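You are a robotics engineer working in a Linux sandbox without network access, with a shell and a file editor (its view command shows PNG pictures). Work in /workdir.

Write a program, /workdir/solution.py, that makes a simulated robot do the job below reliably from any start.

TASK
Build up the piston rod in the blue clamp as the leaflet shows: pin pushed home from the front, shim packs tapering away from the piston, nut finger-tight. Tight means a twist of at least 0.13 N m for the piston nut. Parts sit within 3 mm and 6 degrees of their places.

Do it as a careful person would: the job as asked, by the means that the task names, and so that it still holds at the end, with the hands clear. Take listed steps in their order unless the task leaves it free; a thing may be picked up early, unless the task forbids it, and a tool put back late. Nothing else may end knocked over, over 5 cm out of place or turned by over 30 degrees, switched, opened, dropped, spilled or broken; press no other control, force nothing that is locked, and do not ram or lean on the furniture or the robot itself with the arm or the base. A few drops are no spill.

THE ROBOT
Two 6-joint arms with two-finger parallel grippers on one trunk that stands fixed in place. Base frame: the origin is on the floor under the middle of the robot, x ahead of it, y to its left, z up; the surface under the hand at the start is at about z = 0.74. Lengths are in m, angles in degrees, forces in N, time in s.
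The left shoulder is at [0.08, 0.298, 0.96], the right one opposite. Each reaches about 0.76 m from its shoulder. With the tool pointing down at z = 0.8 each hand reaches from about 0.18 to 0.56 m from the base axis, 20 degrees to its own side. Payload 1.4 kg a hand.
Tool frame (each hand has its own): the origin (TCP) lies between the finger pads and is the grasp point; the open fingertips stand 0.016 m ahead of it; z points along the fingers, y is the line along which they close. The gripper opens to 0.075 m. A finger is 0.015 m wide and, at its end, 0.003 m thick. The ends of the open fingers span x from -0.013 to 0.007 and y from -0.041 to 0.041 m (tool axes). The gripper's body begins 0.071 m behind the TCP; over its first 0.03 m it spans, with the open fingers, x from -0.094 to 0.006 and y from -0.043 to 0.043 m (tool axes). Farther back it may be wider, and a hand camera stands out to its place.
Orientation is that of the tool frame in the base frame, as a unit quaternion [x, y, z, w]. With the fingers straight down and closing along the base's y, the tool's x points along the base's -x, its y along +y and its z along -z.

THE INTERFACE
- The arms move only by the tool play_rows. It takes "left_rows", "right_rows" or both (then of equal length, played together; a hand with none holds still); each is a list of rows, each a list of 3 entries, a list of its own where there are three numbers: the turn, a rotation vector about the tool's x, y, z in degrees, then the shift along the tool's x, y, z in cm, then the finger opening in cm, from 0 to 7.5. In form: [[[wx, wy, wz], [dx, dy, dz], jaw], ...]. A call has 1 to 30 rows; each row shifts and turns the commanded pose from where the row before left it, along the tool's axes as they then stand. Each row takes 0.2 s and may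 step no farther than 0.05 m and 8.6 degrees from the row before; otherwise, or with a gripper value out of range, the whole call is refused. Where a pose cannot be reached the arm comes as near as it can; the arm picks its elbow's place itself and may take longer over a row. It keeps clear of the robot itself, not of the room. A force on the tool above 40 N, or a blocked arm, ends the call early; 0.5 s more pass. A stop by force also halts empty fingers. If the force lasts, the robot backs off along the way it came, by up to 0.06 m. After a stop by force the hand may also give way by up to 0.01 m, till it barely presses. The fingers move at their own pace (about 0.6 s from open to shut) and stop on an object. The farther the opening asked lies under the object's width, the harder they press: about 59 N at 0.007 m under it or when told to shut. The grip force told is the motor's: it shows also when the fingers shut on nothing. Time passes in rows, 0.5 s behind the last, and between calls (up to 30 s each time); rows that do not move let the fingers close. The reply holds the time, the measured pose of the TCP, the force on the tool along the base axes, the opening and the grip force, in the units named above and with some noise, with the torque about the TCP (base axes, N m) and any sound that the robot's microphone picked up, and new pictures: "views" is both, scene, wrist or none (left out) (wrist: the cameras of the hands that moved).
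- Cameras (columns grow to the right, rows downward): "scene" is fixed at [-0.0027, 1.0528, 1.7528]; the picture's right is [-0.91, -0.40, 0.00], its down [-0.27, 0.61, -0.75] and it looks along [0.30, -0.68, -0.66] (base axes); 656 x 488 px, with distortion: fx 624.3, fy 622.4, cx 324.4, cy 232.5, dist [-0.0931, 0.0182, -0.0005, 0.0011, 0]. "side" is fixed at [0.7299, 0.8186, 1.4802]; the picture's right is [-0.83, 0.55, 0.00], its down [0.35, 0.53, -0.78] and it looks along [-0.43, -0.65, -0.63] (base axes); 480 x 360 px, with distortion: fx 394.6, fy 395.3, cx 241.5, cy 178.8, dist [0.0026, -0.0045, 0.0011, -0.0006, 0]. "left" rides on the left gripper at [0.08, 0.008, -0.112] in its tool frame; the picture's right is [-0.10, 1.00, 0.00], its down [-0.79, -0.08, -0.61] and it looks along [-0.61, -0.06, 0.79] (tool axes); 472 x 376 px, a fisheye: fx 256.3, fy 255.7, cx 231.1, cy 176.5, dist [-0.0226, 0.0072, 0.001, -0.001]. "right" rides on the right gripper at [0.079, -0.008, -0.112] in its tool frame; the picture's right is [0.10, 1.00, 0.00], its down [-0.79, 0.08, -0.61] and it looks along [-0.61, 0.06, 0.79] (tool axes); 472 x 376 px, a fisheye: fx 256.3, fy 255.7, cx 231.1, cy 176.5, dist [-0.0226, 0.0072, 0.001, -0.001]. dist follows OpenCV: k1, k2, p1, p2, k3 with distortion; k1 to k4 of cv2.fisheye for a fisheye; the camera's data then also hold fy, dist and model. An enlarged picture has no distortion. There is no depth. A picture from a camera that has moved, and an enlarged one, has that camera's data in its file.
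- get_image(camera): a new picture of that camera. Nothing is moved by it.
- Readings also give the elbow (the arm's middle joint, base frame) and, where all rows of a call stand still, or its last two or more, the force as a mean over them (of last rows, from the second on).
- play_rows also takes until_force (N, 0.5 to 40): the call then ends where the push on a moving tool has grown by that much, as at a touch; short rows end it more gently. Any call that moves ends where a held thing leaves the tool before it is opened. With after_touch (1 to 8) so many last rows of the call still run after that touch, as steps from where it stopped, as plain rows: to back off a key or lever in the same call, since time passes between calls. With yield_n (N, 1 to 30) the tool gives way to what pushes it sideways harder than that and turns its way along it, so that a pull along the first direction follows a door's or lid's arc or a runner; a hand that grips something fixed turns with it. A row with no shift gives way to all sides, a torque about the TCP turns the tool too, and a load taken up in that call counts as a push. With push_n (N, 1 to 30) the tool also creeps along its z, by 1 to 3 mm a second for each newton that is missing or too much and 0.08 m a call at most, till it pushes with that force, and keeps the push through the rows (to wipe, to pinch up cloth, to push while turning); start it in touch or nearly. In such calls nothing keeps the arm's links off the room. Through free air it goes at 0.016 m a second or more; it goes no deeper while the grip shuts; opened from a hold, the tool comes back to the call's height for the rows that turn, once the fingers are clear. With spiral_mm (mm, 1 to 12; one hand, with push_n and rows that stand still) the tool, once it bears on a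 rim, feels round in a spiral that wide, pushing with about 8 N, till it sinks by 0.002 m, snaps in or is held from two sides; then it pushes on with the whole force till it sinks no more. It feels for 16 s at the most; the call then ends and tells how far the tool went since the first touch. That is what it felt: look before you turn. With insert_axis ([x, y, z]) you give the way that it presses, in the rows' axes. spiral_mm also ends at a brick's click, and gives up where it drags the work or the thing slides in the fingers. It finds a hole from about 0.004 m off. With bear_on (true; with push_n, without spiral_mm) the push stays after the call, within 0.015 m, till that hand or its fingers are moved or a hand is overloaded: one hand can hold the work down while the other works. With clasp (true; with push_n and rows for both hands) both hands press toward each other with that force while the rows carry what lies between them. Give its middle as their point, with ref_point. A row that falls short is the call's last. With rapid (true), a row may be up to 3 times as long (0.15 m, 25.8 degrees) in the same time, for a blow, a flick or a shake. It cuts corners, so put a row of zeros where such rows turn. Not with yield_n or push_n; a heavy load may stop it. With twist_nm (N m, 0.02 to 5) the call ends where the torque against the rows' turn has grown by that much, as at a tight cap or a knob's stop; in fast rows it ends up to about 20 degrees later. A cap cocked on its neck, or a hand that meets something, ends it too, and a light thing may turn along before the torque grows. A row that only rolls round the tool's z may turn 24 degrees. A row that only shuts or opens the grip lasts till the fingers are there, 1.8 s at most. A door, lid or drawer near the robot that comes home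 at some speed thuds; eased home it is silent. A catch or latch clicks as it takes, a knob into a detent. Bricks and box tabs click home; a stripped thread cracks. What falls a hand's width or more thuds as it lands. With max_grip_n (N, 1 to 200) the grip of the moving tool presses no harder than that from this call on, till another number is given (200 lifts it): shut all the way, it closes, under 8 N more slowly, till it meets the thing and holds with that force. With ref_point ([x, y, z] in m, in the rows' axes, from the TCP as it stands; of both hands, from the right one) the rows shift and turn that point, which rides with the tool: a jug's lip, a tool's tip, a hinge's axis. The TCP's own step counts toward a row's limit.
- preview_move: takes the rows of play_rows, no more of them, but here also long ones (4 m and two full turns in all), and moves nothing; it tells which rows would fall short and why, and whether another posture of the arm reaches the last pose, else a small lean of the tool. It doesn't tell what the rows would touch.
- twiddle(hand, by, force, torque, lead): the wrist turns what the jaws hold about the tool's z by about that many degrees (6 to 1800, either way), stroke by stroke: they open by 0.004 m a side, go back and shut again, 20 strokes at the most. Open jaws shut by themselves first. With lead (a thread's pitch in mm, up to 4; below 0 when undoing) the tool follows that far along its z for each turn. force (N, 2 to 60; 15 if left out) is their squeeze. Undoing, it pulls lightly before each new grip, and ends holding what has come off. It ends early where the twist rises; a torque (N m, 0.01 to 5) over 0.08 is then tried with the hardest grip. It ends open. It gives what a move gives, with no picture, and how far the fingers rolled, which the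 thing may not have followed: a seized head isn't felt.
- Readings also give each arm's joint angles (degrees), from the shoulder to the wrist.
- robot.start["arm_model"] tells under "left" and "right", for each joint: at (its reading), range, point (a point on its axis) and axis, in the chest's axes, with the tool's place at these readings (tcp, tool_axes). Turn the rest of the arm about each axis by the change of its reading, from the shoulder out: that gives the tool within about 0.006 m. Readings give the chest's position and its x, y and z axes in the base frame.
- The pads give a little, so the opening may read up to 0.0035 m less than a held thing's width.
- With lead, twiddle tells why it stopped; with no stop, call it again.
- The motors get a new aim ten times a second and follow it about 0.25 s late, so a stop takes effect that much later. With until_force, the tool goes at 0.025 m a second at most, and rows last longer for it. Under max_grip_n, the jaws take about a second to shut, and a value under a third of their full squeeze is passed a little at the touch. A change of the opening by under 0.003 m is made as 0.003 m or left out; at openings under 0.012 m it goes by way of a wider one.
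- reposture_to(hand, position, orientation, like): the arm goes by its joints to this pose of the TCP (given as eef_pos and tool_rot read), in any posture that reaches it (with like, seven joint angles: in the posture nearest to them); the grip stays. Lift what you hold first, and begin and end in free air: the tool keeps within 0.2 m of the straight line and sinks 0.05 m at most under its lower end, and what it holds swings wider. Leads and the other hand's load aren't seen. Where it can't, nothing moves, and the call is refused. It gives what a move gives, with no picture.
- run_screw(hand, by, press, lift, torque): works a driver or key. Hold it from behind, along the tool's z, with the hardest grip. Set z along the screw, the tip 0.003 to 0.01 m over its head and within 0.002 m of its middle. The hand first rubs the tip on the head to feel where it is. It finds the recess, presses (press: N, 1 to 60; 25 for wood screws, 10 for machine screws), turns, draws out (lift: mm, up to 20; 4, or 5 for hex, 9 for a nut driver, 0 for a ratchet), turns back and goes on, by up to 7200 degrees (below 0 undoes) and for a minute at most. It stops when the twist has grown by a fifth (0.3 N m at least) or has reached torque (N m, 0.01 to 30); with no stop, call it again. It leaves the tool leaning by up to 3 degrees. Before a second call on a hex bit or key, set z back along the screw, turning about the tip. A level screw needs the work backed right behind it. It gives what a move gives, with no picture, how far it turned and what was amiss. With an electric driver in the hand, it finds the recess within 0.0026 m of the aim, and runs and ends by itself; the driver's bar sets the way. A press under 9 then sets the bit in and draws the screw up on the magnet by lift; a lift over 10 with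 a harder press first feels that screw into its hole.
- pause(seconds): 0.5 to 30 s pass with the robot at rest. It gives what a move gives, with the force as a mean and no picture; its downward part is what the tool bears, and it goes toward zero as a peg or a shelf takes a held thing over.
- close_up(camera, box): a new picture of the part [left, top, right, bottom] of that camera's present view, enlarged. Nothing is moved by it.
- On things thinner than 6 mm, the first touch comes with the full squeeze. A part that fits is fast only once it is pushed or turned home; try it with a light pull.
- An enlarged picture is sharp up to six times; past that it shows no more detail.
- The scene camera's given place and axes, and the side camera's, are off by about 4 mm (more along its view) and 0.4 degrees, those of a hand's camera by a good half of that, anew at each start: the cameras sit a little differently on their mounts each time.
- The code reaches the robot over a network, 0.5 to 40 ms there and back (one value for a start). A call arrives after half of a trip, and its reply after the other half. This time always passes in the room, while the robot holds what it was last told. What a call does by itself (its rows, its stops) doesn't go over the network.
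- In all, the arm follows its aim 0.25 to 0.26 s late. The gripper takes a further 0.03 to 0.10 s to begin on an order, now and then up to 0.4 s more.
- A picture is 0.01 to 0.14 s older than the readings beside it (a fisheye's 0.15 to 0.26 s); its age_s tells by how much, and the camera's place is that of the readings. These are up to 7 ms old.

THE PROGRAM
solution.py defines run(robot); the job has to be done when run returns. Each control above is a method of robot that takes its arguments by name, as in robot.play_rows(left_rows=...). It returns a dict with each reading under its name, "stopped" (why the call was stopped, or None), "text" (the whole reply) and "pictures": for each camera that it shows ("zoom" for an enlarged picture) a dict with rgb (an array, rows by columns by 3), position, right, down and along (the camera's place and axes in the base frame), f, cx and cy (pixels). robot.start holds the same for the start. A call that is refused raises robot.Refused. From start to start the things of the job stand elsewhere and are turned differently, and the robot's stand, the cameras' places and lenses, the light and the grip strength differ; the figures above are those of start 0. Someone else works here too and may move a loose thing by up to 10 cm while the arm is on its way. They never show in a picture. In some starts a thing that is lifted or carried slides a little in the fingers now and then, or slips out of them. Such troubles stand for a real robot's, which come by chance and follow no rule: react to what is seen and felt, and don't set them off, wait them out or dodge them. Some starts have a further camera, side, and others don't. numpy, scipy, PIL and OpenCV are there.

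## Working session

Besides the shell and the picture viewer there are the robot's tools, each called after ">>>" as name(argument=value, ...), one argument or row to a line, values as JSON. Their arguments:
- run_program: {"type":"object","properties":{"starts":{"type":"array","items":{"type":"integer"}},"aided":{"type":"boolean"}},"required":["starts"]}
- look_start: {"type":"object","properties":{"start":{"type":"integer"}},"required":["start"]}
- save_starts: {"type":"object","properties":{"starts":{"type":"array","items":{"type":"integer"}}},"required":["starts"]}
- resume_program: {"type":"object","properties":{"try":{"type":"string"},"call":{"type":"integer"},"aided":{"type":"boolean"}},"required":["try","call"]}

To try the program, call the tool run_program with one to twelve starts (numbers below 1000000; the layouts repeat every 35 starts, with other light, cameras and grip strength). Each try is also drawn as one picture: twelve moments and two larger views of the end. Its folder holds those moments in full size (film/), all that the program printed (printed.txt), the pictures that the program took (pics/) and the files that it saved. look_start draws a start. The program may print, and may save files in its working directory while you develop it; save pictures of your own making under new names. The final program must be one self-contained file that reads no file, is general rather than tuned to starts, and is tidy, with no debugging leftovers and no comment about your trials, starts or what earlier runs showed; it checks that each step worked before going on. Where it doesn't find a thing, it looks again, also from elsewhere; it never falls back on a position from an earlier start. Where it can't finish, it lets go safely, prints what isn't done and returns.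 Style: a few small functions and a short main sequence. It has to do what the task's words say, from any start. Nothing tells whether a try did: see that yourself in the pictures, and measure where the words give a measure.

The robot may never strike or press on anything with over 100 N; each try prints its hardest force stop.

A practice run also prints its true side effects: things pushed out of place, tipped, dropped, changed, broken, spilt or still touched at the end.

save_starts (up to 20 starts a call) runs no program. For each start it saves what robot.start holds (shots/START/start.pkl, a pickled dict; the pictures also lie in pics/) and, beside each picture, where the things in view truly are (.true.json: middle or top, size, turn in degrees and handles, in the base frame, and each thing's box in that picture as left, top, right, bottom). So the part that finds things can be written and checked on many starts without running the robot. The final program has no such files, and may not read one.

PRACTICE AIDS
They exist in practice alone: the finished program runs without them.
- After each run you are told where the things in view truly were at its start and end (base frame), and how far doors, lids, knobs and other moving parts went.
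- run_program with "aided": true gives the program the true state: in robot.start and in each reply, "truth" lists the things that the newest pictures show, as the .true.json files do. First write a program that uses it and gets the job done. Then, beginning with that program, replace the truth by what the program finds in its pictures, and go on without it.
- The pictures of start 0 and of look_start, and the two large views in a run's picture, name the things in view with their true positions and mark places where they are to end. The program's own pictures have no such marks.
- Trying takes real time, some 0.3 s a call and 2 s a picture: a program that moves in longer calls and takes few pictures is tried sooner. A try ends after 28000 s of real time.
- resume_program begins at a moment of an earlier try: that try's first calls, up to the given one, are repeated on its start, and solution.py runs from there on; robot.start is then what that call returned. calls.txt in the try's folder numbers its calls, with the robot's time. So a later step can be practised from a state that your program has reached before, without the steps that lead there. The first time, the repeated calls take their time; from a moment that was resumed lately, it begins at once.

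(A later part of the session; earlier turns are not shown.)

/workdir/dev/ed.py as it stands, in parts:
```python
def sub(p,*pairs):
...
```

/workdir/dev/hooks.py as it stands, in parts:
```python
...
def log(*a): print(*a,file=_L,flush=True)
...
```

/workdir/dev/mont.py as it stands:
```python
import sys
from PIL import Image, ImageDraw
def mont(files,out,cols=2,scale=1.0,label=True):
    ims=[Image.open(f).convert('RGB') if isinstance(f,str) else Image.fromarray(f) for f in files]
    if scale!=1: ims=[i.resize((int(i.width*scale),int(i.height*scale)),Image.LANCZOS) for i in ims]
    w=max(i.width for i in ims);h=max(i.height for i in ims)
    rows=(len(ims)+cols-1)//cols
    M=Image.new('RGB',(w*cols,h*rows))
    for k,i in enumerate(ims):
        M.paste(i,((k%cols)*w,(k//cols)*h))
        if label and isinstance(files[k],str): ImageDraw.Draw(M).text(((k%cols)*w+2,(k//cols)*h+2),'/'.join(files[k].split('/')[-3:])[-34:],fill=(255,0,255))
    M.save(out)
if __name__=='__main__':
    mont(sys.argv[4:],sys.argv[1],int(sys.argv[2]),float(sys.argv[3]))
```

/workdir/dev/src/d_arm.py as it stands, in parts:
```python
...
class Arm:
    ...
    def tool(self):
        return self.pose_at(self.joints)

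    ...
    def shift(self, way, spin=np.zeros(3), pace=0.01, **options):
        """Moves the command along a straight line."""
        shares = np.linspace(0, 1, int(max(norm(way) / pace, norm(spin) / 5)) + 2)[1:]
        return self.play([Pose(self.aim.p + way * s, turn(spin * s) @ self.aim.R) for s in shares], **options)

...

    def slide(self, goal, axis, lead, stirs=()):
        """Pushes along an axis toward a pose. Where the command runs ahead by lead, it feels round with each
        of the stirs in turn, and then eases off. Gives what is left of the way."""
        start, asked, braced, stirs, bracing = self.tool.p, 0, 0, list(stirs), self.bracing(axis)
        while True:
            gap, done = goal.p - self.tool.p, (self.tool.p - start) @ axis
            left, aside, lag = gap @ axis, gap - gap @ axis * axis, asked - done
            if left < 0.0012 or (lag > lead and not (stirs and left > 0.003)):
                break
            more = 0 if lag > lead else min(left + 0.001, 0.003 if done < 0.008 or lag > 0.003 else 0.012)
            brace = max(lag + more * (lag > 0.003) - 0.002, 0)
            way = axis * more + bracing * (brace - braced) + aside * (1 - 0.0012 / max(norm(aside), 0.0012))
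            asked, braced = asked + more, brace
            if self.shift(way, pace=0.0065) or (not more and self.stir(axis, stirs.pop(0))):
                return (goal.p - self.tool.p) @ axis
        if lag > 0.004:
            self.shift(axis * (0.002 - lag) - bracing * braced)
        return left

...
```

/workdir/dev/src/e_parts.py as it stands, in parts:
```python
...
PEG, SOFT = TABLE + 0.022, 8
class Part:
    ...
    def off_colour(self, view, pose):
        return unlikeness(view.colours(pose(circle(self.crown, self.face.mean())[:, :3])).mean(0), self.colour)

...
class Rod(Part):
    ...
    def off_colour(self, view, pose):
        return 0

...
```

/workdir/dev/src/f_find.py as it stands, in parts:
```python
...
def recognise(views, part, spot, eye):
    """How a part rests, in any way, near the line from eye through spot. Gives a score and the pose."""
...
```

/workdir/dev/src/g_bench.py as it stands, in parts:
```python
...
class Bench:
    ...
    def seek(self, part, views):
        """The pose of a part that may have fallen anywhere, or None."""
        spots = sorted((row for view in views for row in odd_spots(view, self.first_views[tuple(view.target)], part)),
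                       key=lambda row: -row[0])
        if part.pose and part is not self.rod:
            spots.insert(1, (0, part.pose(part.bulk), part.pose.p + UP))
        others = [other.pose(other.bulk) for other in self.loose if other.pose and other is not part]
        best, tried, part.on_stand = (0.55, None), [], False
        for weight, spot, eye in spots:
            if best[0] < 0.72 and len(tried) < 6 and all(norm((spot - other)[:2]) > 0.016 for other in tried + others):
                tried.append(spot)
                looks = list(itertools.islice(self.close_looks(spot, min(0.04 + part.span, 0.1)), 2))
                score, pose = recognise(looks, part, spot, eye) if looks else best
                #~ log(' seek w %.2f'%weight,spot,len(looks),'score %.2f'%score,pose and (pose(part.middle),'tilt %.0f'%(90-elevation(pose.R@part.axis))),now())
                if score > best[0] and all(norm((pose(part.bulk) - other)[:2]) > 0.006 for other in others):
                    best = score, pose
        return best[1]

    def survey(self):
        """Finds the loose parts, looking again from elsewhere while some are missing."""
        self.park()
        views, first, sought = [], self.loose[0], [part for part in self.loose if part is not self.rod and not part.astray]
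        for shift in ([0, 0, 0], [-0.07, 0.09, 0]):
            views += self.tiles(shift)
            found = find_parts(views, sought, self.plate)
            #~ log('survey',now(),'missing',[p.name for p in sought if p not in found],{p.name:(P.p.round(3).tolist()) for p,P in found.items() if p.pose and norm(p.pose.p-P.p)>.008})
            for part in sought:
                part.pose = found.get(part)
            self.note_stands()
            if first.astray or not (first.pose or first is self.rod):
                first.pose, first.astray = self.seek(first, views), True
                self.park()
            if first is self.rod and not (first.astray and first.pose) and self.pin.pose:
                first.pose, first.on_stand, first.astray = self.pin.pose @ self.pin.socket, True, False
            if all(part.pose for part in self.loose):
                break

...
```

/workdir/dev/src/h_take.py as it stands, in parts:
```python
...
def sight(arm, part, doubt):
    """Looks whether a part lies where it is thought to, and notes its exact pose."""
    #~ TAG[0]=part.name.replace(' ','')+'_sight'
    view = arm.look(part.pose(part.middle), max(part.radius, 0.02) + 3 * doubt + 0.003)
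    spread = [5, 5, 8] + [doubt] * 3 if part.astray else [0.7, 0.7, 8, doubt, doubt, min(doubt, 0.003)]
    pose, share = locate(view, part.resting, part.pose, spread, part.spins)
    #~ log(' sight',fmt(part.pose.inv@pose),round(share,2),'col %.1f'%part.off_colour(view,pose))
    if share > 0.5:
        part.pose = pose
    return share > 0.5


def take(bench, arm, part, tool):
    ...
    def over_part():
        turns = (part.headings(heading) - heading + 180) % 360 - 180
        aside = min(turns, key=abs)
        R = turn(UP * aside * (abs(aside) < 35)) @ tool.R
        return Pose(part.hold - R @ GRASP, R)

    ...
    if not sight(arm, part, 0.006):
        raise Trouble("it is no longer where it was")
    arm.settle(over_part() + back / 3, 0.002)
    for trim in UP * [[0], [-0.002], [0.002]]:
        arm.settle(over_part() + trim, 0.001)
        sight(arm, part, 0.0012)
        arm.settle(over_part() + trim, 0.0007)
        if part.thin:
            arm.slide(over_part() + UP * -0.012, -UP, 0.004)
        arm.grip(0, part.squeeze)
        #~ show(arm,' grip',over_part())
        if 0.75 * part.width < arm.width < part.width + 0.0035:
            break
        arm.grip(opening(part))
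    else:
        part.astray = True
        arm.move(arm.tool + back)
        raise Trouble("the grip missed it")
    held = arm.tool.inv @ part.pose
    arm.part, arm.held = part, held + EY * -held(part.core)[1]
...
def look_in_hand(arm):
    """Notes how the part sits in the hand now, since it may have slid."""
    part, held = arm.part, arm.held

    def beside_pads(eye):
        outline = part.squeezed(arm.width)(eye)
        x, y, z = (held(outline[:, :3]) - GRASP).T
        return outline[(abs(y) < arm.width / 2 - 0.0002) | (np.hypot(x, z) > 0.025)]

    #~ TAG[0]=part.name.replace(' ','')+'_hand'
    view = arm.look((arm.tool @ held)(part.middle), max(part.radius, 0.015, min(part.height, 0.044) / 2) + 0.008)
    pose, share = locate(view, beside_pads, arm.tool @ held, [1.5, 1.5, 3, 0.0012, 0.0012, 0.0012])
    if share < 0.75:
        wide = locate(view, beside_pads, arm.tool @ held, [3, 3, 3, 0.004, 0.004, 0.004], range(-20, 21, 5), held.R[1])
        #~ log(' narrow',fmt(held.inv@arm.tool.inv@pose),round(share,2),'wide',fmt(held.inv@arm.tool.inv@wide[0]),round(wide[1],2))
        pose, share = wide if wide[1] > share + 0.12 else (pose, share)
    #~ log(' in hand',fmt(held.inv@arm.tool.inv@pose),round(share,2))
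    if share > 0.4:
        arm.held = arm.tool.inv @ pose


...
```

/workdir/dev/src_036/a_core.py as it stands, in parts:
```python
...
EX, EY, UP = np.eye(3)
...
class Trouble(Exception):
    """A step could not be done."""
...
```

```bash
cd /workdir/runs; grep -n -A110 '== small blue shims 0\|== medium silver shims 0' 038_start3/log.txt | cut -c1-220 | head -150
```

```text
148:== medium silver shims 0 #720 t=870 real=1341 cpu=197
149- plan left lean 45 45 [-49.  50.  93.  -7.   0.  -0.] [-32.  19.  90.  27.   0.  -0.] [ 0.4241 -0.1209  0.7738] [0.4766 0.0357 0.9889]
150- sight [2.9 3.5 0.4][-0.1 -0.8  1.8] 0.93 col 0.9
151- sight [-0.1 -0.6 -0. ][-0.1 -0.2 -3.9] 0.92 col 1.5
152- grip #729 err [ 1.4 -0.9  0.9] rot [ 0.2 -0.  -0.3] F [-0.3 -0.1  0.6] w 0.0268 26.0
153- DROP at row 6 of 10
154- dropped near [0.4771, 0.0346, 1.0359]
155-  !#734 play_rows {} STOP injected: the held thing left the tool ['heard: thud']
156-TROUBLE it slipped out of the fingers #734 t=886 real=1361 cpu=197
157-== medium silver shims 1 #734 t=886 real=1361 cpu=197
158-survey #782 t=929 real=1425 cpu=214 missing [] {}
159- truth [0.469, -0.078, 0.746] 158 [0.738, 0.754]
160-STASH seek782 #782 t=929 real=1425 cpu=214
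161- seek w 0.73 [ 0.461  -0.0776  0.75  ] 2 score 0.91 (array([ 0.4654, -0.0786,  0.7453]), 'tilt 22') #788 t=952 real=1443 cpu=218
162- move right lean 15 30 [ 29.  51.  82.  37.  11. -49.] [-17.  25. 137. -12.   1.  -2.] [ 0.4652 -0.0794  0.7592] [ 0.3958 -0.3989  0.7561]
163- sight [-0.1  0.9 -0.4][ 0.4 -0.4  1.5] 0.96 col 0.9
164- sight [ 1.1  1.2 -0. ][ 0.2 -0.2  1.9] 0.9 col 1.4
165- grip #804 err [-0.7  0.6 -2.4] rot [ 0.1 -0.   0.2] F [ 0.5 -1.1  0.9] w 0.027 20.9
166- down #816 err [ 2.9 -1.8  2.4] rot [-0.4 -1.1 -0.3] F [-1.6  0.5  2.8] w 0.027 21.0
167- plan right lean 45 45 [-17.  25. 152. -41.  -0.   0.] [38. 25. 79. 31.  0. -0.] [ 0.3932 -0.398   0.7583] [0.4736 0.0274 0.9952]
168- sight [ 3.5 -1.6 -1.1][-0.6  0.  -1.9] 0.93 col 0.6
169- sight [-0.6  0.6  0. ][ 0.2 -0.4  0.1] 0.98 col 0.9
170- grip #832 err [ 2.2 -2.2 -1.2] rot [-0.1 -0.7 -0.5] F [-0.4  0.4  0.9] w 0.0002 0.1
171- sight [ 0.4 -0.7  2.1][0.5 1.1 0.7] 0.12 col 1.6
172- grip #846 err [ 0.6  0.5 -1.9] rot [-0.3 -0.2 -0.2] F [-1.7  0.3  5.7] w 0.0 40.6
173- sight [-0.6  1.3 -3. ][ 0.5 -2.2  0. ] 0.32 col 1.4
174- grip #862 err [ 1.8 -1.9 -1.2] rot [-0.3 -0.2  0.3] F [-1.5  1.   1.3] w 0.0004 0.2
175-TROUBLE the grip missed it #864 t=1037 real=1514 cpu=225
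176-== medium silver shims 2 #864 t=1037 real=1514 cpu=225
177-survey #912 t=1080 real=1566 cpu=243 missing [] {}
178- truth [0.394, -0.394, 0.741] 180 [0.74, 0.742]
179-STASH seek912 #912 t=1080 real=1566 cpu=243
180- seek w 0.63 [ 0.3819 -0.3937  0.75  ] 2 score 0.86 (array([ 0.3872, -0.3952,  0.7399]), 'tilt 1') #919 t=1106 real=1585 cpu=247
181- plan right lean 45 45 [-17.  24. 155. -44.   0.  -0.] [38. 25. 79. 31.  0. -0.] [ 0.3815 -0.3935  0.757 ] [0.4736 0.0274 0.995 ]
182- sight [-0.5 -1.3  0. ][ 0.1 -0.3  4.7] 0.92 col 0.5
183- sight [-0.6  1.5 -0.1][ 0.1 -0.3 -2.2] 1.0 col 0.9
184- grip #932 err [ 2.3 -0.2 -1.1] rot [-0.2 -0.3 -0.1] F [-0.7 -0.4 -0.1] w 0.0264 21.3
185-  !#936 play_rows {} STOP stopped in row 4 (right hand): the held thing left the tool; the commanded pose is now the measured one ['heard: thud']
186-TROUBLE it slipped out of the fingers #936 t=1130 real=1606 cpu=248
187-== medium silver shims 3 #936 t=1130 real=1606 cpu=248
188-  !#937 play_rows {} STOP None ['heard: thud']
189-survey #984 t=1174 real=1675 cpu=267 missing [] {}
190- truth [1.504, -0.673, 0.014] 90 [-0.005, 0.034]
191- truth [1.761, -0.665, 0.014] 90 [-0.004, 0.032]
192- truth [1.992, -0.659, 0.014] 90 [-0.005, 0.033]
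193- truth [1.996, -0.659, 0.014] 90 [-0.002, 0.03]
194- truth [2.236, -0.652, 0.014] 90 [-0.004, 0.032]
195- truth [2.364, -0.649, 0.014] 90 [-0.006, 0.034]
196- truth [2.45, -0.646, 0.014] 90 [-0.006, 0.034]
197- truth [2.49, -0.645, 0.014] 90 [-0.005, 0.033]
198-STASH seek984 #984 t=1174 real=1675 cpu=267
199- seek w 0.53 [ 0.5677 -0.1437  0.75  ] 2 score 0.27 (array([ 0.5209, -0.1582,  0.8217]), 'tilt 54') #990 t=1199 real=1694 cpu=270
200- seek w 0.00 [ 0.3861 -0.3947  0.7398] 2 score -0.01 (array([ 0.389 , -0.3925,  0.7472]), 'tilt 0') #997 t=1211 real=1705 cpu=272
201- seek w 0.42 [0.4934 0.2443 0.75  ] 2 score 0.27 (array([0.4938, 0.2471, 0.7571]), 'tilt 87') #1003 t=1219 real=1714 cpu=274
202- seek w 0.39 [0.4754 0.24   0.75  ] 2 score 0.28 (array([0.4872, 0.2428, 0.7583]), 'tilt 42') #1009 t=1226 real=1721 cpu=276
203- seek w 0.38 [0.5234 0.3533 0.75  ] 2 score 0.36 (array([0.512 , 0.3518, 0.7397]), 'tilt 46') #1015 t=1234 real=1728 cpu=278
204- seek w 0.35 [0.5102 0.2172 0.75  ] 2 score 0.34 (array([0.4975, 0.2035, 0.7787]), 'tilt 75') #1021 t=1242 real=1735 cpu=280
205-survey #1069 t=1293 real=1805 cpu=303 missing [] {}
206- truth [1.504, -0.673, 0.014] 90 [-0.005, 0.034]
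207- truth [1.761, -0.665, 0.014] 90 [-0.004, 0.032]
208- truth [1.992, -0.659, 0.014] 90 [-0.005, 0.033]
209- truth [1.996, -0.659, 0.014] 90 [-0.002, 0.03]
210- truth [2.236, -0.652, 0.014] 90 [-0.004, 0.032]
211- truth [2.364, -0.649, 0.014] 90 [-0.006, 0.034]
212- truth [2.45, -0.646, 0.014] 90 [-0.006, 0.034]
213- truth [2.49, -0.645, 0.014] 90 [-0.005, 0.033]
214-STASH seek1069 #1069 t=1293 real=1805 cpu=303
215- seek w 0.53 [ 0.5677 -0.1437  0.75  ] 2 score 0.28 (array([ 0.5199, -0.1581,  0.822 ]), 'tilt 69') #1075 t=1323 real=1825 cpu=306
216- seek w 0.42 [0.4934 0.2443 0.75  ] 2 score 0.29 (array([0.4509, 0.2504, 0.8207]), 'tilt 47') #1082 t=1333 real=1835 cpu=308
217- seek w 0.39 [0.4754 0.24   0.75  ] 2 score 0.30 (array([0.4829, 0.2427, 0.7653]), 'tilt 42') #1088 t=1341 real=1842 cpu=310
218- seek w 0.38 [0.5234 0.3533 0.75  ] 2 score 0.54 (array([0.5181, 0.3537, 0.7385]), 'tilt 60') #1094 t=1349 real=1851 cpu=313
219- seek w 0.35 [0.5102 0.2172 0.75  ] 2 score 0.35 (array([0.4832, 0.2135, 0.8231]), 'tilt 75') #1100 t=1357 real=1858 cpu=315
220- seek w 0.35 [0.485  0.1225 0.75  ] 2 score 0.20 (array([0.4656, 0.1221, 0.8088]), 'tilt 75') #1106 t=1365 real=1866 cpu=318
221- seat [-0.7  2.  -3.8][-0.  -0.9  0. ] 0.23
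222-TROUBLE it was not found #1110 t=1373 real=1871 cpu=318
223-FAILED medium silver shims: it was not found #1110 t=1373 real=1871 cpu=318
224-== small silver shims 0 #1110 t=1373 real=1871 cpu=318
225- plan right lean 45 45 [ -5.  41. 109.  -8.  25. -28.] [38. 26. 80. 29.  0. -0.] [ 0.5485 -0.2863  0.7738] [0.4736 0.0274 0.9886]
226- sight [ 0.4 -1.6 -1.3][-0.  -0.2 -1.6] 0.86 col 0.9
227- sight [0.1 0.5 0.1][-0.2 -0.4  0.1] 0.84 col 1.3
228- grip #1130 err [-0.8  0.9 -0.6] rot [-0.1 -0.   0.2] F [ 2.6  0.3 -0.9] w 0.0199 25.6
229- DROP at row 2 of 11
230- dropped near [0.5605, -0.1361, 0.9226]
231-  !#1134 play_rows {} STOP injected: the held thing left the tool []
232-TROUBLE it slipped out of the fingers #1134 t=1398 real=1890 cpu=319
233-== small silver shims 1 #1134 t=1398 real=1890 cpu=319
234-survey #1182 t=1441 real=1950 cpu=335 missing [] {}
235-STASH seek1182 #1182 t=1441 real=1950 cpu=335
236- seek w 0.61 [ 0.5677 -0.1449  0.75  ] 2 score 0.32 (array([ 0.5655, -0.1419,  0.7584]), 'tilt 0') #1188 t=1464 real=1964 cpu=338
237- seek w 0.00 [ 0.5546 -0.2838  0.7618] 2 score 0.29 (array([ 0.5588, -0.2824,  0.749 ]), 'tilt 25') #1194 t=1472 real=1974 cpu=340
238- seek w 0.58 [ 0.5629 -0.2456  0.75  ] 2 score 0.70 (array([ 0.5544, -0.2453,  0.7631]), 'tilt 0') #1200 t=1480 real=1981 cpu=343
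239- seek w 0.49 [0.4934 0.2443 0.75  ] 2 score 0.33 (array([0.4922, 0.2582, 0.7487]), 'tilt 89') #1207 t=1491 real=1990 cpu=345
240- seek w 0.48 [0.4754 0.24   0.75  ] 2 score 0.25 (array([0.4813, 0.2498, 0.7571]), 'tilt 41') #1213 t=1498 real=1997 cpu=346
241- seek w 0.44 [0.5234 0.3533 0.75  ] 2 score 0.38 (array([0.4635, 0.3471, 0.8352]), 'tilt 63') #1219 t=1506 real=2004 cpu=348
242- plan right lean 45 45 [ -2.  42. 103.   1.  32. -38.] [38. 25. 79. 31.  0. -0.] [ 0.5502 -0.2496  0.7804] [0.4736 0.0274 0.9951]
243- sight [  0.9  -5.2 -10.1][1.1 1.3 2.2] 0.68 col 0.9
244- sight [-0.6 -0.1 -2.1][-2.5 -0.9  1.2] 0.65 col 0.8
245- grip #1235 err [ 1.8  0.7 -2.8] rot [ 0.3 -0.9  0.2] F [0.8 0.1 0.4] w 0.0002 0.0
246- sight [1.1 0.5 2.2][ 0.7  0.8 -2.1] 0.55 col 0.9
247- grip #1251 err [ 1.6  0.8 -5. ] rot [ 0.3 -0.7  0. ] F [ 0.  -0.2  0.2] w 0.0 41.3
248- sight [ 0.7 -1.1  1.7][ 0.5  0.7 -0.2] 0.39 col 0.8
249- grip #1262 err [-0.3  0.   0.4] rot [-0.2 -0.6 -0.1] F [0.3 0.4 0.5] w 0.0 38.4
250-TROUBLE the grip missed it #1264 t=1551 real=2055 cpu=349
251-== small silver shims 2 #1264 t=1551 real=2055 cpu=349
252-survey #1312 t=1594 real=2112 cpu=366 missing [] {}
253-STASH seek1312 #1312 t=1594 real=2112 cpu=366
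254- seek w 0.55 [ 0.5677 -0.1437  0.75  ] 2 score 0.37 (array([ 0.5716, -0.1397,  0.7532]), 'tilt 37') #1318 t=1616 real=2127 cpu=369
255- seek w 0.00 [ 0.5587 -0.2474  0.7532] 2 score 0.71 (array([ 0.5625, -0.2361,  0.7649]), 'tilt 1') #1324 t=1624 real=2135 cpu=371
256- seek w 0.52 [0.4934 0.2443 0.75  ] 2 score 0.34 (array([0.49  , 0.2573, 0.7528]), 'tilt 90') #1331 t=1635 real=2144 cpu=373
257- seek w 0.47 [0.5641 0.17   0.75  ] 2 score 0.27 (array([0.5631, 0.1669, 0.7586]), 'tilt 90') #1338 t=1646 real=2152 cpu=375
258- seek w 0.44 [0.5234 0.3533 0.75  ] 2 score 0.38 (array([0.4621, 0.3464, 0.8375]), 'tilt 63') #1345 t=1655 real=2160 cpu=377
```

```bash
cd /workdir/dev; ls ../runs/038_start1/*_near.jpg | head -30 | xargs -n1 basename | tr '\n' ' '; cat jm.py; cat dv.py
```

```text
0221_near.jpg 0224_near.jpg 0228_near.jpg 0234_near.jpg 0237_near.jpg 0241_near.jpg 0245_near.jpg 0248_near.jpg 0251_near.jpg 0254_near.jpg 0257_near.jpg 0308_near.jpg 0311_near.jpg 0315_near.jpg 0318_near.jpg 0321_near.jpg 0328_near.jpg 0332_near.jpg 0335_near.jpg 0338_near.jpg 0341_near.jpg 0344_near.jpg 0401_near.jpg 0404_near.jpg 0408_near.jpg 0411_near.jpg 0414_near.jpg 0421_near.jpg 0424_near.jpg 0428_near.jpg # python3 jm.py out cols scale run pattern...   (montage of fit overlays, upright)
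from dv import *
fs=sorted({f for p in sys.argv[5:] for f in glob.glob(f'/workdir/runs/{sys.argv[4]}*/{p}.pkl')})
ims=[]
for f in fs:
    j=f[:-4]+'.jpg'
    im=np.array(Image.open(j)) if glob.glob(j) else (255*(load(f)['pic']['rgb']/255)**.8).astype(np.uint8)
    im=im[::-1,::-1].copy();im[:34,-210:]=im[:34,-210:][::-1,::-1].copy();cv2.putText(im,f.split('/')[-1][:-4],(4,462),0,.8,(255,0,255),2);ims.append(im)
mont(ims,'/workdir/tmp/'+sys.argv[1],int(sys.argv[2]),float(sys.argv[3]))
import glob,pickle,sys,time
from PIL import Image
DEBUG=[]
TAG=['']
def log(*a):pass
def now():return ''
def show(*a):pass
def fmt(P): return str((P.p*1000).round(1))+str(turn_of(P.R).round(1))
exec(''.join(open(f).read() for f in sorted(glob.glob('/workdir/dev/src/*.py'))).replace('#~ ',''))
from mont import mont
np.set_printoptions(precision=4,suppress=True,linewidth=200)
def load(n):
    d=pickle.load(open(n if n.startswith('/') else '/workdir/runs/'+n+'.pkl','rb'))
    if 'pic' in d and d['pic']['rgb'].ndim<3:d['pic']['rgb']=cv2.imdecode(d['pic']['rgb'],1)
    return d
def drawn(view,*pairs):
    im=(255*(view.rgb/255)**.75).astype(np.uint8)
    for k,(shape,pose) in enumerate(pairs):
        for u in traced(view,shape,pose)[1]:cv2.circle(im,(int(u[0]*16),int(u[1]*16)),15,[(255,0,0),(0,255,0),(255,255,0)][k%3],-1,shift=4)
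    return im

def view_of(n):
    d=load(n);v=View(d['pic'],Pose(*d['cam']));v.d=d;v.tool=Pose(*d['tool'])
    if 'clear' in d:v.clear=np.unpackbits(d['clear'])[:v.clear.size].reshape(v.clear.shape)
    return v
def files(run,pat): return sorted(glob.glob(f'/workdir/runs/{run}/{pat}.pkl') or glob.glob(f'/workdir/runs/{run}*/{pat}.pkl'))
def measure(v,shape,pose,w=3):
    pts,px,nn=traced(v,shape,pose);st=np.arange(-w,w+.01,.25)
    e=contrast(v,px[:,None]+st[:,None]*nn[:,None],nn[:,None]*.7);k=e.argmax(1)
    return st[k],e.max(1),px
def multi(views,make,x0,pose0,scale,rigid=False,its=6,w0=8,tilt=.3):
    """fits shape parameters x and one pose per view (or one for all)"""
    x=np.array(x0,float);poses=list(pose0);n=len(x)
    for w in np.geomspace(w0,1.5,its):
        rows=[];rhs=[]
        for i,v in enumerate(views):
            sh=make(x);pts,px,nn=traced(v,sh,poses[i]);g,c,_=measure(v,sh,poses[i],w);wt=np.clip((c-.15)/.5,0,1)/(1+(g/(.5*w))**2)*(abs(g)<w-.3)
            J=np.zeros((len(px),n+6*len(views)))
            for k in range(n):
                y=x.copy();y[k]+=.15;p2,q2,n2=traced(v,make(y),poses[i]);j=np.argmin(norm(px[:,None]-q2[None],axis=-1)+20*(1-abs(nn@n2.T)),1)
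                J[:,k]=np.clip(((q2[j]-px)*(n2[j]*np.sign((n2[j]*nn).sum(1))[:,None]+nn)/2).sum(1)/.15,-20,20)
            P=poses[i];mv=[np.cross(a,pts-P.p)*np.pi/180 for a in np.eye(3)]+list(np.eye(3)*.001);o=n+(0 if rigid else 6*i)
            J[:,o:o+6]=np.array([((v.project(pts+1e-3*m)-px)*nn).sum(1)*1e3 for m in mv]).T
            rows.append(J*wt[:,None]);rhs.append(g*wt)
        A=np.vstack(rows);b=np.concatenate(rhs);D=np.r_[1/np.array(scale,float),np.tile([1/tilt,1/tilt,.1,.05,.05,.05],len(views))]
        d=np.linalg.lstsq(np.vstack([A,np.diag(D)]),np.r_[b,D*np.r_[np.array(x0)-x,np.zeros(6*len(views))]],rcond=None)[0];x=x+d[:n]
        for i in range(len(views)):
            e=d[n+(0 if rigid else 6*i):][:6];poses[i]=Pose(poses[i].p+e[3:]*.001,turn(e[:3])@poses[i].R)
    return x,poses,np.sqrt(np.mean((b-A@d)**2))
def bench_of(pat):
    e,n,L=pickle.load(open(glob.glob('/workdir/runs/'+pat)[0],'rb'));seen={}
    def dec(o):
        if isinstance(o,tuple) and len(o)==4 and isinstance(o[0],str) and o[0]=='@':
            if o[2] not in seen:
                x=seen[o[2]]=object.__new__(globals()[o[1]]);x.__dict__.update({k:dec(v) for k,v in o[3].items()})
            return seen[o[2]]
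        if isinstance(o,tuple) and len(o)==2 and isinstance(o[0],str) and o[0]=='%':return {dec(k):dec(v) for k,v in o[1]}
        if isinstance(o,(list,tuple)):return type(o)(dec(v) for v in o)
        return o
    b=dec(e)
    for a,l in zip(b.arms,L):a.lens=l
    return b
```

```bash
cd /workdir/runs; cat 035_*/log.txt 038_*/log.txt 036_*/log.txt | awk '/^==/{n=$2" "$3" "$4; sub(/ [0-9].*/,"",n); sub(/ #.*/,"",n)} /^ grip #/{for(i=1;i<=NF;i++) if($i=="w") print n":"$(i+1)*1000}' | sort -t: -k1,1 -k2,2n | awk -F: '{if($1!=p){printf "\n%s:",$1;p=$1} printf " %s",$2}'; echo
```

```text
bump rubber: 33.3 33.4 33.5 33.5 33.5 33.5 33.6 33.6 33.7 33.8 33.8 34 34
bump washer: 0 36.6 36.6 36.7 36.7 36.7 36.7 36.8 36.9 36.9 36.9 37 37 37 37 37 37.1 37.1
drop bump rubber: 21.8 33.6 33.6 33.6 33.8 33.8 33.8 33.8 33.8 33.9
drop bump washer: 30.7 36.7 36.7 36.7 36.9 36.9 36.9 37 37
drop end cover: 44.5 44.5 44.5 44.6 44.7 44.7 44.7 44.7 44.8 44.8 44.8
drop large blue: 33.8 33.8 33.8 33.9 33.9 34
drop large silver: 13.7 13.7 14 26.9 26.9 30.8 33.6 33.6 33.7 33.8 33.9 34 34 34 34.1
drop medium silver: 26.8 26.8 26.9 26.9 27 27
drop nut: 16.1 16.2 16.2 16.2 16.3
drop nut washer: 17.9 17.9 17.9 18 18 18.1
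drop pin: 20.4 20.4 20.5
drop piston: 39.3 39.3 39.4 39.5
drop rod: 13.3 13.3 13.4 13.4
drop rod seal: 0 22 22.1 22.9 22.9 23.2 23.2 23.4 23.4 23.7 23.8 30.7
drop seal head: 39 39 39.2 39.2 39.3 39.3 39.4 39.5 39.5 39.5 39.5 39.6
drop seal keeper: 30.7 30.7 30.8 30.8 30.8 30.8 31 31 31.1
drop small blue: 0 0 0 21.8 21.8 22 22 22 22 22 22.1 22.1 22.1 33.8 33.8
drop small silver: 19.9 19.9 19.9 20 20 20.2 36.7
drop spring: 0 0 0 22 22 22 22 22 22.1 22.1 26.8 27 28.9
drop spring collar: 27 27 27.2 27.2
drop stop plate: 0 0 0 26.6 27 28.6 28.8 28.9 28.9 29 29 29.1 29.1 29.1 29.2 33.6 33.6 33.8 33.8 33.8
end cover: 44.5 44.5 44.5 44.5 44.6 44.6 44.7 44.7 44.7 44.7 44.8 44.8 44.8 44.8 44.8 44.9 44.9 44.9
large blue shims: 0 0 10.6 33.5 33.5 33.8 33.8 33.8 33.8 33.8 33.8 33.8 33.8 34 34 34
large silver shims: 0 0 0 7.6 29.7 33.7 33.7 33.7 33.8 33.8 33.8 33.8 33.8 33.8 33.8 33.9 34
medium silver shims: 0 0.2 0.4 26.4 26.6 26.8 26.8 26.8 26.8 26.9 27 27 27 27 27 27 27
nut: 16.1 16.2 16.2 16.2 16.2 16.2 16.3 16.3 16.3 16.3 16.3
nut washer: 17.8 17.8 17.9 17.9 18 18 18 18 18.1
pin: 0 0 0 0 0 0 0 0 0 20.2 20.2 20.3 20.3 20.3 20.3 20.3 20.3 20.3 20.4 20.4 20.4 20.4 20.4 20.4 20.4 20.4 20.4 20.4 20.5 20.5 20.5 20.5 20.5 20.5 20.6
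piston: 38.9 39 39.1 39.1 39.2 39.2 39.2 39.2 39.3 39.3 39.4 39.5 39.6
rod: 13.3 13.3 13.3 13.3 13.3 13.4 13.4 13.4 13.4 13.4 13.4 13.5 13.5 13.5 13.5 13.5 13.5 13.5 13.5 13.6 13.6
rod seal: 20.8 21.5 21.7 22.6 22.6 22.7 22.8 22.9 23 23.2 23.4 23.5 23.6
seal head: 39.1 39.2 39.3 39.3 39.3 39.3 39.4 39.4 39.4 39.4 39.4 39.5 39.5 39.5 39.5 39.5 39.5 39.6
seal keeper: 30.8 30.8 30.8 30.8 30.8 30.8 30.8 30.9 31 31 31 31.1
small blue shims: 21.5 21.8 21.8 21.8 21.8 21.8 21.9 21.9 22 22 22 22 22 22 22 22.1
small silver shims: 0 0 0 0 0 0 0.2 0.6 19.8 19.8 19.8 19.8 19.9 19.9 19.9 19.9 20 20 20 20.1 20.1 20.2 21.5
spring: 21.8 21.8 21.9 22 22 22 22 22.1 22.1 22.1 22.1 22.1 22.2 22.2
spring collar: 26.8 26.8 26.9 26.9 27 27 27 27 27 27.1 27.1 27.1 27.1
stop plate: 28.7 28.8 28.9 28.9 28.9 28.9 28.9 28.9 29 29 29.1 29.2
```

```bash
cd /workdir/dev; python3 jm.py a.jpg 4 .6 038_start1 0221_near 0224_near 0308_near 0311_near; cd ../runs; grep -c 'w 0.0 ' 03[568]_*/log.txt | grep -v ':0'; sed -n 83,130p 038_start1/log.txt | cut -c1-200
```

```text
035_start11/log.txt:1
035_start12/log.txt:1
035_start13/log.txt:1
035_start15/log.txt:1
035_start18/log.txt:1
035_start19/log.txt:1
035_start20/log.txt:1
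035_start23/log.txt:1
035_start24/log.txt:1
036_start13/log.txt:4
036_start17/log.txt:1
036_start20/log.txt:9
036_start26/log.txt:3
036_start31/log.txt:3
036_start6/log.txt:1
038_start1/log.txt:1
038_start25/log.txt:1
038_start27/log.txt:4
038_start29/log.txt:2
038_start3/log.txt:8
038_start32/log.txt:3
038_start8/log.txt:1
038_start9/log.txt:1
 seek w 0.07 [0.4778 0.2515 0.75  ] 2 score 0.11 (array([0.4829, 0.2761, 0.7408]), 'tilt 92') #595 t=944 real=1397 cpu=337
 seek w 0.06 [0.4424 0.1513 0.75  ] 2 score 0.09 (array([0.4396, 0.1681, 0.7725]), 'tilt 63') #602 t=958 real=1412 cpu=341
 seek w 0.03 [ 0.2351 -0.08    0.75  ] 2 score 0.04 (array([ 0.2621, -0.0894,  0.7551]), 'tilt 92') #609 t=977 real=1427 cpu=346
 seek w 0.03 [0.4862 0.14   0.75  ] 2 score 0.03 (array([0.5012, 0.157 , 0.7846]), 'tilt 61') #615 t=986 real=1437 cpu=350
 seek w 0.03 [0.4862 0.2934 0.75  ] 2 score 0.05 (array([0.4595, 0.2681, 0.8015]), 'tilt 98') #621 t=996 real=1449 cpu=354
 move left lean -0 -15 [-55.  62.  58.  59.   0. -43.] [-70.  56.  77.  54.  14.  65.] [ 0.2975 -0.1029  0.7697] [ 0.2767 -0.0669  0.764 ]
 sight [-0.6 -0.7 -1.4][ 1.4 -8.5 -0.2] 0.58 col 0.6
 sight [ 1.  -0.  -0.1][ 0.1  2.9 -0.2] 0.46 col 1.3
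 grip #634 err [ 0.4 -0.9  0.5] rot [-0.  -0.1  0.4] F [-0.5  0.3  0.5] w 0.0204 56.9
 down #645 err [-0.3 -0.4  1.2] rot [-0.2  0.1 -0.3] F [-0.3  0.6  0.2] w 0.0204 57.0
 plan right lean 19 19 [ 47.  23. 132.   6.  -1.   2.] [ 41.  24. 118.  23. -12.  39.] [ 0.2794 -0.0642  0.7646] [ 0.3333 -0.0709  0.8004]
 sight [2.8 5.1 0.3][-1.6  0.2 -0.2] 0.94 col 1.5
 sight [ 0.3  1.1 -0.8][ 0.7 -0.3  0.1] 0.86 col 3.1
 grip #657 err [0.1 0.1 0.4] rot [0.2 0.1 0.2] F [-0.5 -0.8  1.3] w 0.0203 57.1
 in hand [ 0.3  0.1 -0.2][-0.4  0.   0.1] 0.95
 mark [-2.1 -0.3 -0.5][0.4 0.1 0.3] 0.68
 in hand [ 0.2  0.  -0.1][-0.2 -0.1  0. ] 0.96
 mark [ 0.   0.2 -0.3][0.3 0.2 0.2] 0.65
 hover #674 err [-1.9  0.6 -0.1] rot [ 0.   0.  -0.2] F [0.1 0.  0.2] w 0.0203 56.6
 slid left 0.5 #681 err [16.   0.3  0.2] rot [-0.1  0.9 -0.2] F [-2.6 -1.1 -0.1] w 0.0203 57.4
 mark [ 1.5 -0.4  0.7][ 0.1 -0.2  0. ] 0.64
 seat [-36.4  -1.5  -1.4][ 0.  -0.4  6.1] 0.76
pin gap 36.4 #688 t=1075 real=1519 cpu=361
 push right 50 40 [ 43.  15. 158. -43.  -3. -13.]
 pushed left 1.3 #708 err [-1.9  1.5  0.5] rot [-0.2  1.2  0.2] F [ 0.4  0.  -0.3] w 0.0 44.3
 mark [-0.1 -0.1  0.2][ 0.2 -0.2  0. ] 0.61
 seat [ 0.3 -0.5  0.3][ 0.  -0.7  0.2] 0.94
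pin gap -0.3 #714 t=1098 real=1538 cpu=362
DONE pin #714 t=1098 real=1538 cpu=362
== bump washer 0 #714 t=1098 real=1538 cpu=362
 plan left lean 45 45 [-59.  65.  61.  11.  16. -17.] [-45.  23.  84.  28.   0.  -0.] [ 0.4099 -0.2201  0.7736] [ 0.423  -0.0672  0.9886]
 sight [1.6 6.7 0.4][ 0.7 -0.5  1.1] 0.91 col 0.2
 sight [-0.6 -0.3 -0.3][-0.1 -0.3 -2.7] 0.96 col 1.0
 grip #728 err [-0.6  0.5 -1.2] rot [ 0.1  0.3 -0.2] F [-0.2 -0.6  0.3] w 0.0368 22.2
 DROP at row 9 of 11
 dropped near [0.4196, -0.0716, 1.0196]
  !#734 play_rows {} STOP injected: the held thing left the tool []
TROUBLE it slipped out of the fingers #734 t=1125 real=1563 cpu=363
== bump washer 1 #734 t=1125 real=1563 cpu=363
survey #782 t=1169 real=1628 cpu=387 missing [] {}
 truth [0.431, -0.07, 0.932] 29 [0.92, 0.944]
STASH seek782 #782 t=1169 real=1628 cpu=387
 seek w 0.42 [ 0.3885 -0.08    0.75  ] 2 score 0.24 (array([ 0.3906, -0.0819,  0.7494]), 'tilt 0') #788 t=1199 real=1652 cpu=391
 seek w 0.00 [ 0.4192 -0.219   0.7635] 2 score 0.11 (array([ 0.4126, -0.2279,  0.7493]), 'tilt 75') #795 t=1212 real=1662 cpu=394
 seek w 0.23 [0.4766 0.2515 0.75  ] 2 score 0.32 (array([0.466 , 0.2408, 0.7561]), 'tilt 88') #801 t=1220 real=1672 cpu=397
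 seek w 0.21 [0.4443 0.1573 0.75  ] 2 score 0.11 (array([0.4485, 0.1521, 0.7304]), 'tilt 45') #808 t=1232 real=1684 cpu=400
 seek w 0.16 [ 0.4634 -0.05    0.75  ] 2 score 0.23 (array([ 0.4606, -0.0486,  0.73  ]), 'tilt 28') #814 t=1240 real=1693 cpu=402
 seek w 0.10 [0.4874 0.14   0.75  ] 2 score 0.01 (array([0.4892, 0.1509, 0.7599]), 'tilt 43') #821 t=1252 real=1702 cpu=405
```

View /workdir/tmp/a.jpg

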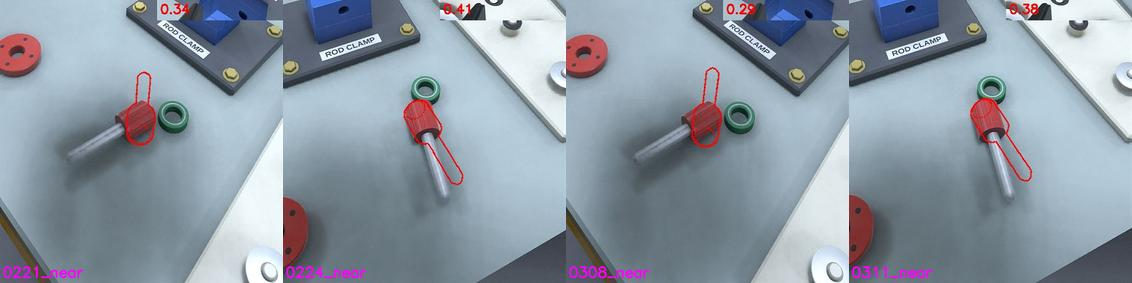

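```bash
cd /workdir/runs; cat > /tmp/s.py <<'E'
import glob,re,collections,numpy as np
D=collections.defaultdict(lambda:collections.defaultdict(list))
for f in glob.glob('035_*/log.txt')+glob.glob('038_*/log.txt'):
    n=None;prev=''
    for l in open(f):
        m=re.match(r'== (.*) (\d) #',l)
        if m:n=m[1]
        m=re.match(r' sight .*\] ([\d.]+) col ([\d.]+)',l)
        if m:
            k='1' if prev.startswith((' plan',' move')) else '2'
            D[n]['s'+k].append(float(m[1]));D[n]['c'+k].append(float(m[2]))
        m=re.match(r' (in hand|seat) .*\] ([\d.]+)',l)
        if m:D[n][m[1]].append(float(m[2]))
        prev=l
for n,d in D.items():
    print(n,'| share1 low',sorted(d['s1'])[:4],'col1 hi',sorted(d['c1'])[-4:],'| share2',sorted(d['s2'])[:4],'col2',sorted(d['c2'])[-3:],'| hand',sorted(d['in hand'])[:4],'| seat',sorted(d['seat'])[:6])
E
python3 /tmp/s.py
```

```text
rod | share1 low [0.59, 0.63, 0.65, 0.66] col1 hi [0.0, 0.0, 0.0, 0.0] | share2 [0.55, 0.56, 0.56, 0.57] col2 [0.0, 0.0, 0.0] | hand [0.67, 0.67, 0.68, 0.7] | seat [0.46, 0.61, 0.63, 0.71, 0.72, 0.75]
pin | share1 low [0.58, 0.73, 0.73, 0.74] col1 hi [1.6, 1.7, 1.7, 1.8] | share2 [0.46, 0.66, 0.67, 0.68] col2 [3.3, 3.7, 3.8] | hand [0.66, 0.67, 0.67, 0.68] | seat [0.14, 0.19, 0.66, 0.67, 0.68, 0.7]
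bump washer | share1 low [0.81, 0.84, 0.84, 0.85] col1 hi [0.7, 0.8, 1.5, 2.0] | share2 [0.72, 0.83, 0.84, 0.91] col2 [1.6, 1.8, 3.4] | hand [0.89, 0.89, 0.9, 0.9] | seat [0.18, 0.19, 0.19, 0.57, 0.58, 0.81]
bump rubber | share1 low [0.09, 0.84, 0.89, 0.92] col1 hi [1.7, 2.0, 2.2, 3.2] | share2 [0.72, 0.81, 0.82, 0.82] col2 [2.3, 2.4, 2.5] | hand [0.66, 0.67, 0.69, 0.72] | seat [0.84, 0.85, 0.85, 0.85, 0.86, 0.86]
end cover | share1 low [0.82, 0.86, 0.88, 0.88] col1 hi [2.3, 2.3, 2.3, 2.9] | share2 [0.76, 0.81, 0.9, 0.9] col2 [3.4, 3.5, 3.7] | hand [0.91, 0.93, 0.93, 0.93] | seat [0.18, 0.83, 0.84, 0.86, 0.87, 0.87]
rod seal | share1 low [0.86, 0.89, 0.9, 0.91] col1 hi [1.7, 2.0, 2.2, 3.9] | share2 [0.81, 0.81, 0.83, 0.84] col2 [2.0, 2.9, 4.8] | hand [0.81, 0.82, 0.84, 0.84] | seat [0.49, 0.5, 0.51, 0.54, 0.56, 0.59]
seal keeper | share1 low [0.82, 0.89, 0.91, 0.92] col1 hi [1.3, 1.4, 1.6, 1.7] | share2 [0.85, 0.86, 0.89, 0.9] col2 [2.6, 2.6, 2.6] | hand [0.9, 0.9, 0.92, 0.92] | seat [0.85, 0.87, 0.88, 0.9, 0.9, 0.91]
spring | share1 low [0.0, 0.66, 0.79, 0.81] col1 hi [1.7, 1.8, 2.1, 2.7] | share2 [0.66, 0.72, 0.74, 0.74] col2 [2.8, 3.0, 3.2] | hand [0.64, 0.64, 0.66, 0.66] | seat [0.2, 0.23, 0.3, 0.62, 0.63, 0.64]
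spring collar | share1 low [0.21, 0.86, 0.89, 0.9] col1 hi [1.4, 1.7, 1.9, 3.2] | share2 [0.67, 0.79, 0.8, 0.83] col2 [2.1, 2.1, 4.1] | hand [0.84, 0.85, 0.88, 0.9] | seat [0.22, 0.8, 0.8, 0.81, 0.83, 0.85]
stop plate | share1 low [0.83, 0.87, 0.89, 0.89] col1 hi [0.9, 1.2, 1.2, 1.3] | share2 [0.63, 0.94, 0.95, 0.95] col2 [1.5, 1.6, 1.9] | hand [0.9, 0.92, 0.93, 0.95] | seat [0.35, 0.36, 0.9, 0.91, 0.91, 0.91]
small blue shims | share1 low [0.89, 0.9, 0.9, 0.91] col1 hi [1.4, 1.5, 1.6, 1.7] | share2 [0.83, 0.85, 0.85, 0.87] col2 [2.3, 2.3, 2.3] | hand [0.77, 0.79, 0.82, 0.83] | seat [0.74, 0.75, 0.76, 0.78, 0.8, 0.81]
large blue shims | share1 low [0.49, 0.52, 0.64, 0.94] col1 hi [1.4, 1.4, 1.8, 1.8] | share2 [0.08, 0.1, 0.42, 0.59] col2 [1.9, 2.0, 2.3] | hand [0.83, 0.85, 0.87, 0.88] | seat [0.84, 0.85, 0.87, 0.87, 0.87, 0.89]
piston | share1 low [0.69, 0.74, 0.76, 0.77] col1 hi [1.0, 1.1, 1.2, 2.2] | share2 [0.71, 0.71, 0.71, 0.71] col2 [0.8, 1.0, 1.9] | hand [0.83, 0.83, 0.85, 0.86] | seat [0.25, 0.29, 0.31, 0.31, 0.44, 0.79]
large silver shims | share1 low [0.64, 0.86, 0.89, 0.89] col1 hi [1.3, 1.4, 1.4, 4.8] | share2 [0.17, 0.39, 0.59, 0.6] col2 [1.9, 2.3, 2.4] | hand [0.26, 0.28, 0.67, 0.77] | seat [0.83, 0.85, 0.85, 0.86, 0.87, 0.88]
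medium silver shims | share1 low [0.87, 0.9, 0.92, 0.92] col1 hi [1.1, 1.3, 1.5, 2.2] | share2 [0.12, 0.32, 0.9, 0.9] col2 [1.9, 2.0, 2.8] | hand [0.73, 0.75, 0.83, 0.84] | seat [0.23, 0.53, 0.69, 0.76, 0.76, 0.79]
small silver shims | share1 low [0.68, 0.78, 0.84, 0.86] col1 hi [1.1, 1.1, 2.3, 4.3] | share2 [0.31, 0.35, 0.36, 0.39] col2 [3.0, 3.2, 4.2] | hand [0.81, 0.82, 0.82, 0.85] | seat [0.38, 0.46, 0.48, 0.66, 0.74, 0.74]
nut washer | share1 low [0.85, 0.89, 0.9, 0.9] col1 hi [0.5, 0.7, 0.8, 0.9] | share2 [0.89, 0.92, 0.93, 0.94] col2 [1.5, 1.9, 2.1] | hand [0.83, 0.84, 0.86, 0.9] | seat [0.74, 0.79, 0.84, 0.85, 0.86, 0.87]
nut | share1 low [0.78, 0.84, 0.88, 0.93] col1 hi [1.1, 1.2, 1.3, 1.4] | share2 [0.79, 0.82, 0.86, 0.88] col2 [1.7, 1.8, 1.9] | hand [0.85, 0.88, 0.88, 0.89] | seat [0.32, 0.74, 0.8, 0.84, 0.87, 0.88]
seal head | share1 low [0.05, 0.75, 0.81, 0.87] col1 hi [1.2, 1.7, 1.8, 2.5] | share2 [0.67, 0.8, 0.82, 0.85] col2 [1.7, 2.0, 2.6] | hand [0.88, 0.91, 0.91, 0.92] | seat [0.82, 0.83, 0.83, 0.84, 0.84, 0.85]
```

```bash
cd /workdir/dev; cp -r src src_038; cat ed.py; python3 - <<'E'
from ed import sub
sub('d_arm',
('''    def slide(self, goal, axis, lead, stirs=()):
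        """Pushes along an axis toward a pose. Where the command runs ahead by lead, it feels round with each
        of the stirs in turn, and then eases off. Gives what is left of the way."""''',
'''    def slide(self, goal, axis, lead, stirs=(), keep=0.002):
        """Pushes along an axis toward a pose. Where the command runs ahead by lead, it feels round with each
        of the stirs in turn, and then eases off to a lead of keep. Gives what is left of the way."""'''),
('''        if lag > 0.004:
            self.shift(axis * (0.002 - lag) - bracing * braced)''','''        if lag > keep + 0.002:
            self.shift(axis * (keep - lag) - bracing * braced * (1 - keep / lag))'''))
sub('h_take',
('''    if share > 0.5:
        part.pose = pose
    return share > 0.5''','''    seen = share - 0.04 * part.off_colour(view, pose) > 0.5
    if seen:
        part.pose = pose
    return seen'''),
('arm.slide(over_part() + UP * -0.012, -UP, 0.004)','arm.slide(over_part() + UP * -0.014, -UP, 0.010, keep=0.009)'),
('if 0.75 * part.width < arm.width < part.width + 0.0035:','if -0.001 < part.width - arm.width < (0.007 if part.squeeze <= SOFT else 0.003):'),
('''    if share > 0.4:
        arm.held = arm.tool.inv @ pose
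''','''    if share < 0.4:
        raise Trouble("it sits askew in the fingers")
    arm.held = arm.tool.inv @ pose
'''))
sub('g_bench',
('if all(part.pose for part in self.loose):','if all(part.pose for part in (self.loose if first is self.rod else [first])):'),
('score, pose = recognise(looks, part, spot, eye) if looks else best',
 'score, pose = max([recognise(pair, part, spot, eye) for pair in (looks, looks[::-1])[:len(looks)]] or [best],\n                                  key=lambda row: row[0])'))
E
grep -n "braced" src/d_arm.py; cat build.py
```

```text
def sub(p,*pairs):
    s=open('/workdir/dev/src/'+p).read()
    for a,b in pairs:
        if isinstance(a,tuple):
            i=s.index(a[0]);j=s.index(a[1],i) if a[1] else len(s);s=s[:i]+b+s[j:]
        else:
            assert s.count(a)==1,(p,a,s.count(a));s=s.replace(a,b)
    open('/workdir/dev/src/'+p,'w').write(s)
179:        start, asked, braced, stirs, bracing = self.tool.p, 0, 0, list(stirs), self.bracing(axis)
187:            way = axis * more + bracing * (brace - braced) + aside * (1 - 0.0012 / max(norm(aside), 0.0012))
188:            asked, braced = asked + more, brace
192:            self.shift(axis * (0.002 - lag) - bracing * braced)
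import sys,glob,base64,zlib,re
s=''.join(open(f).read() for f in sorted(glob.glob('/workdir/dev/src/*.py')))
if len(sys.argv)>1:
    s=s.replace('#~ ','')+'\n'+open('/workdir/dev/hooks.py').read()
    for a in sys.argv[1:]:
        if a.endswith('.pk'): s+='\nSTATE=%r\n'%base64.b64encode(zlib.compress(open(glob.glob('/workdir/runs/'+a)[0],'rb').read()))
        else: s+='\n'+open('/workdir/dev/'+a).read()
else: s=re.sub(r'(?m)^ *#~ .*\n','',s)
open('/workdir/solution.py','w').write(s.rstrip('\n')+'\n')
compile(s,'solution.py','exec')Traceback (most recent call last):
  File "<stdin>", line 2, in <module>
  File "/workdir/dev/ed.py", line 2, in sub
    s=open('/workdir/dev/src/'+p).read()
      ~~~~^^^^^^^^^^^^^^^^^^^^^^^
FileNotFoundError: [Errno 2] No such file or directory: '/workdir/dev/src/d_arm'
```

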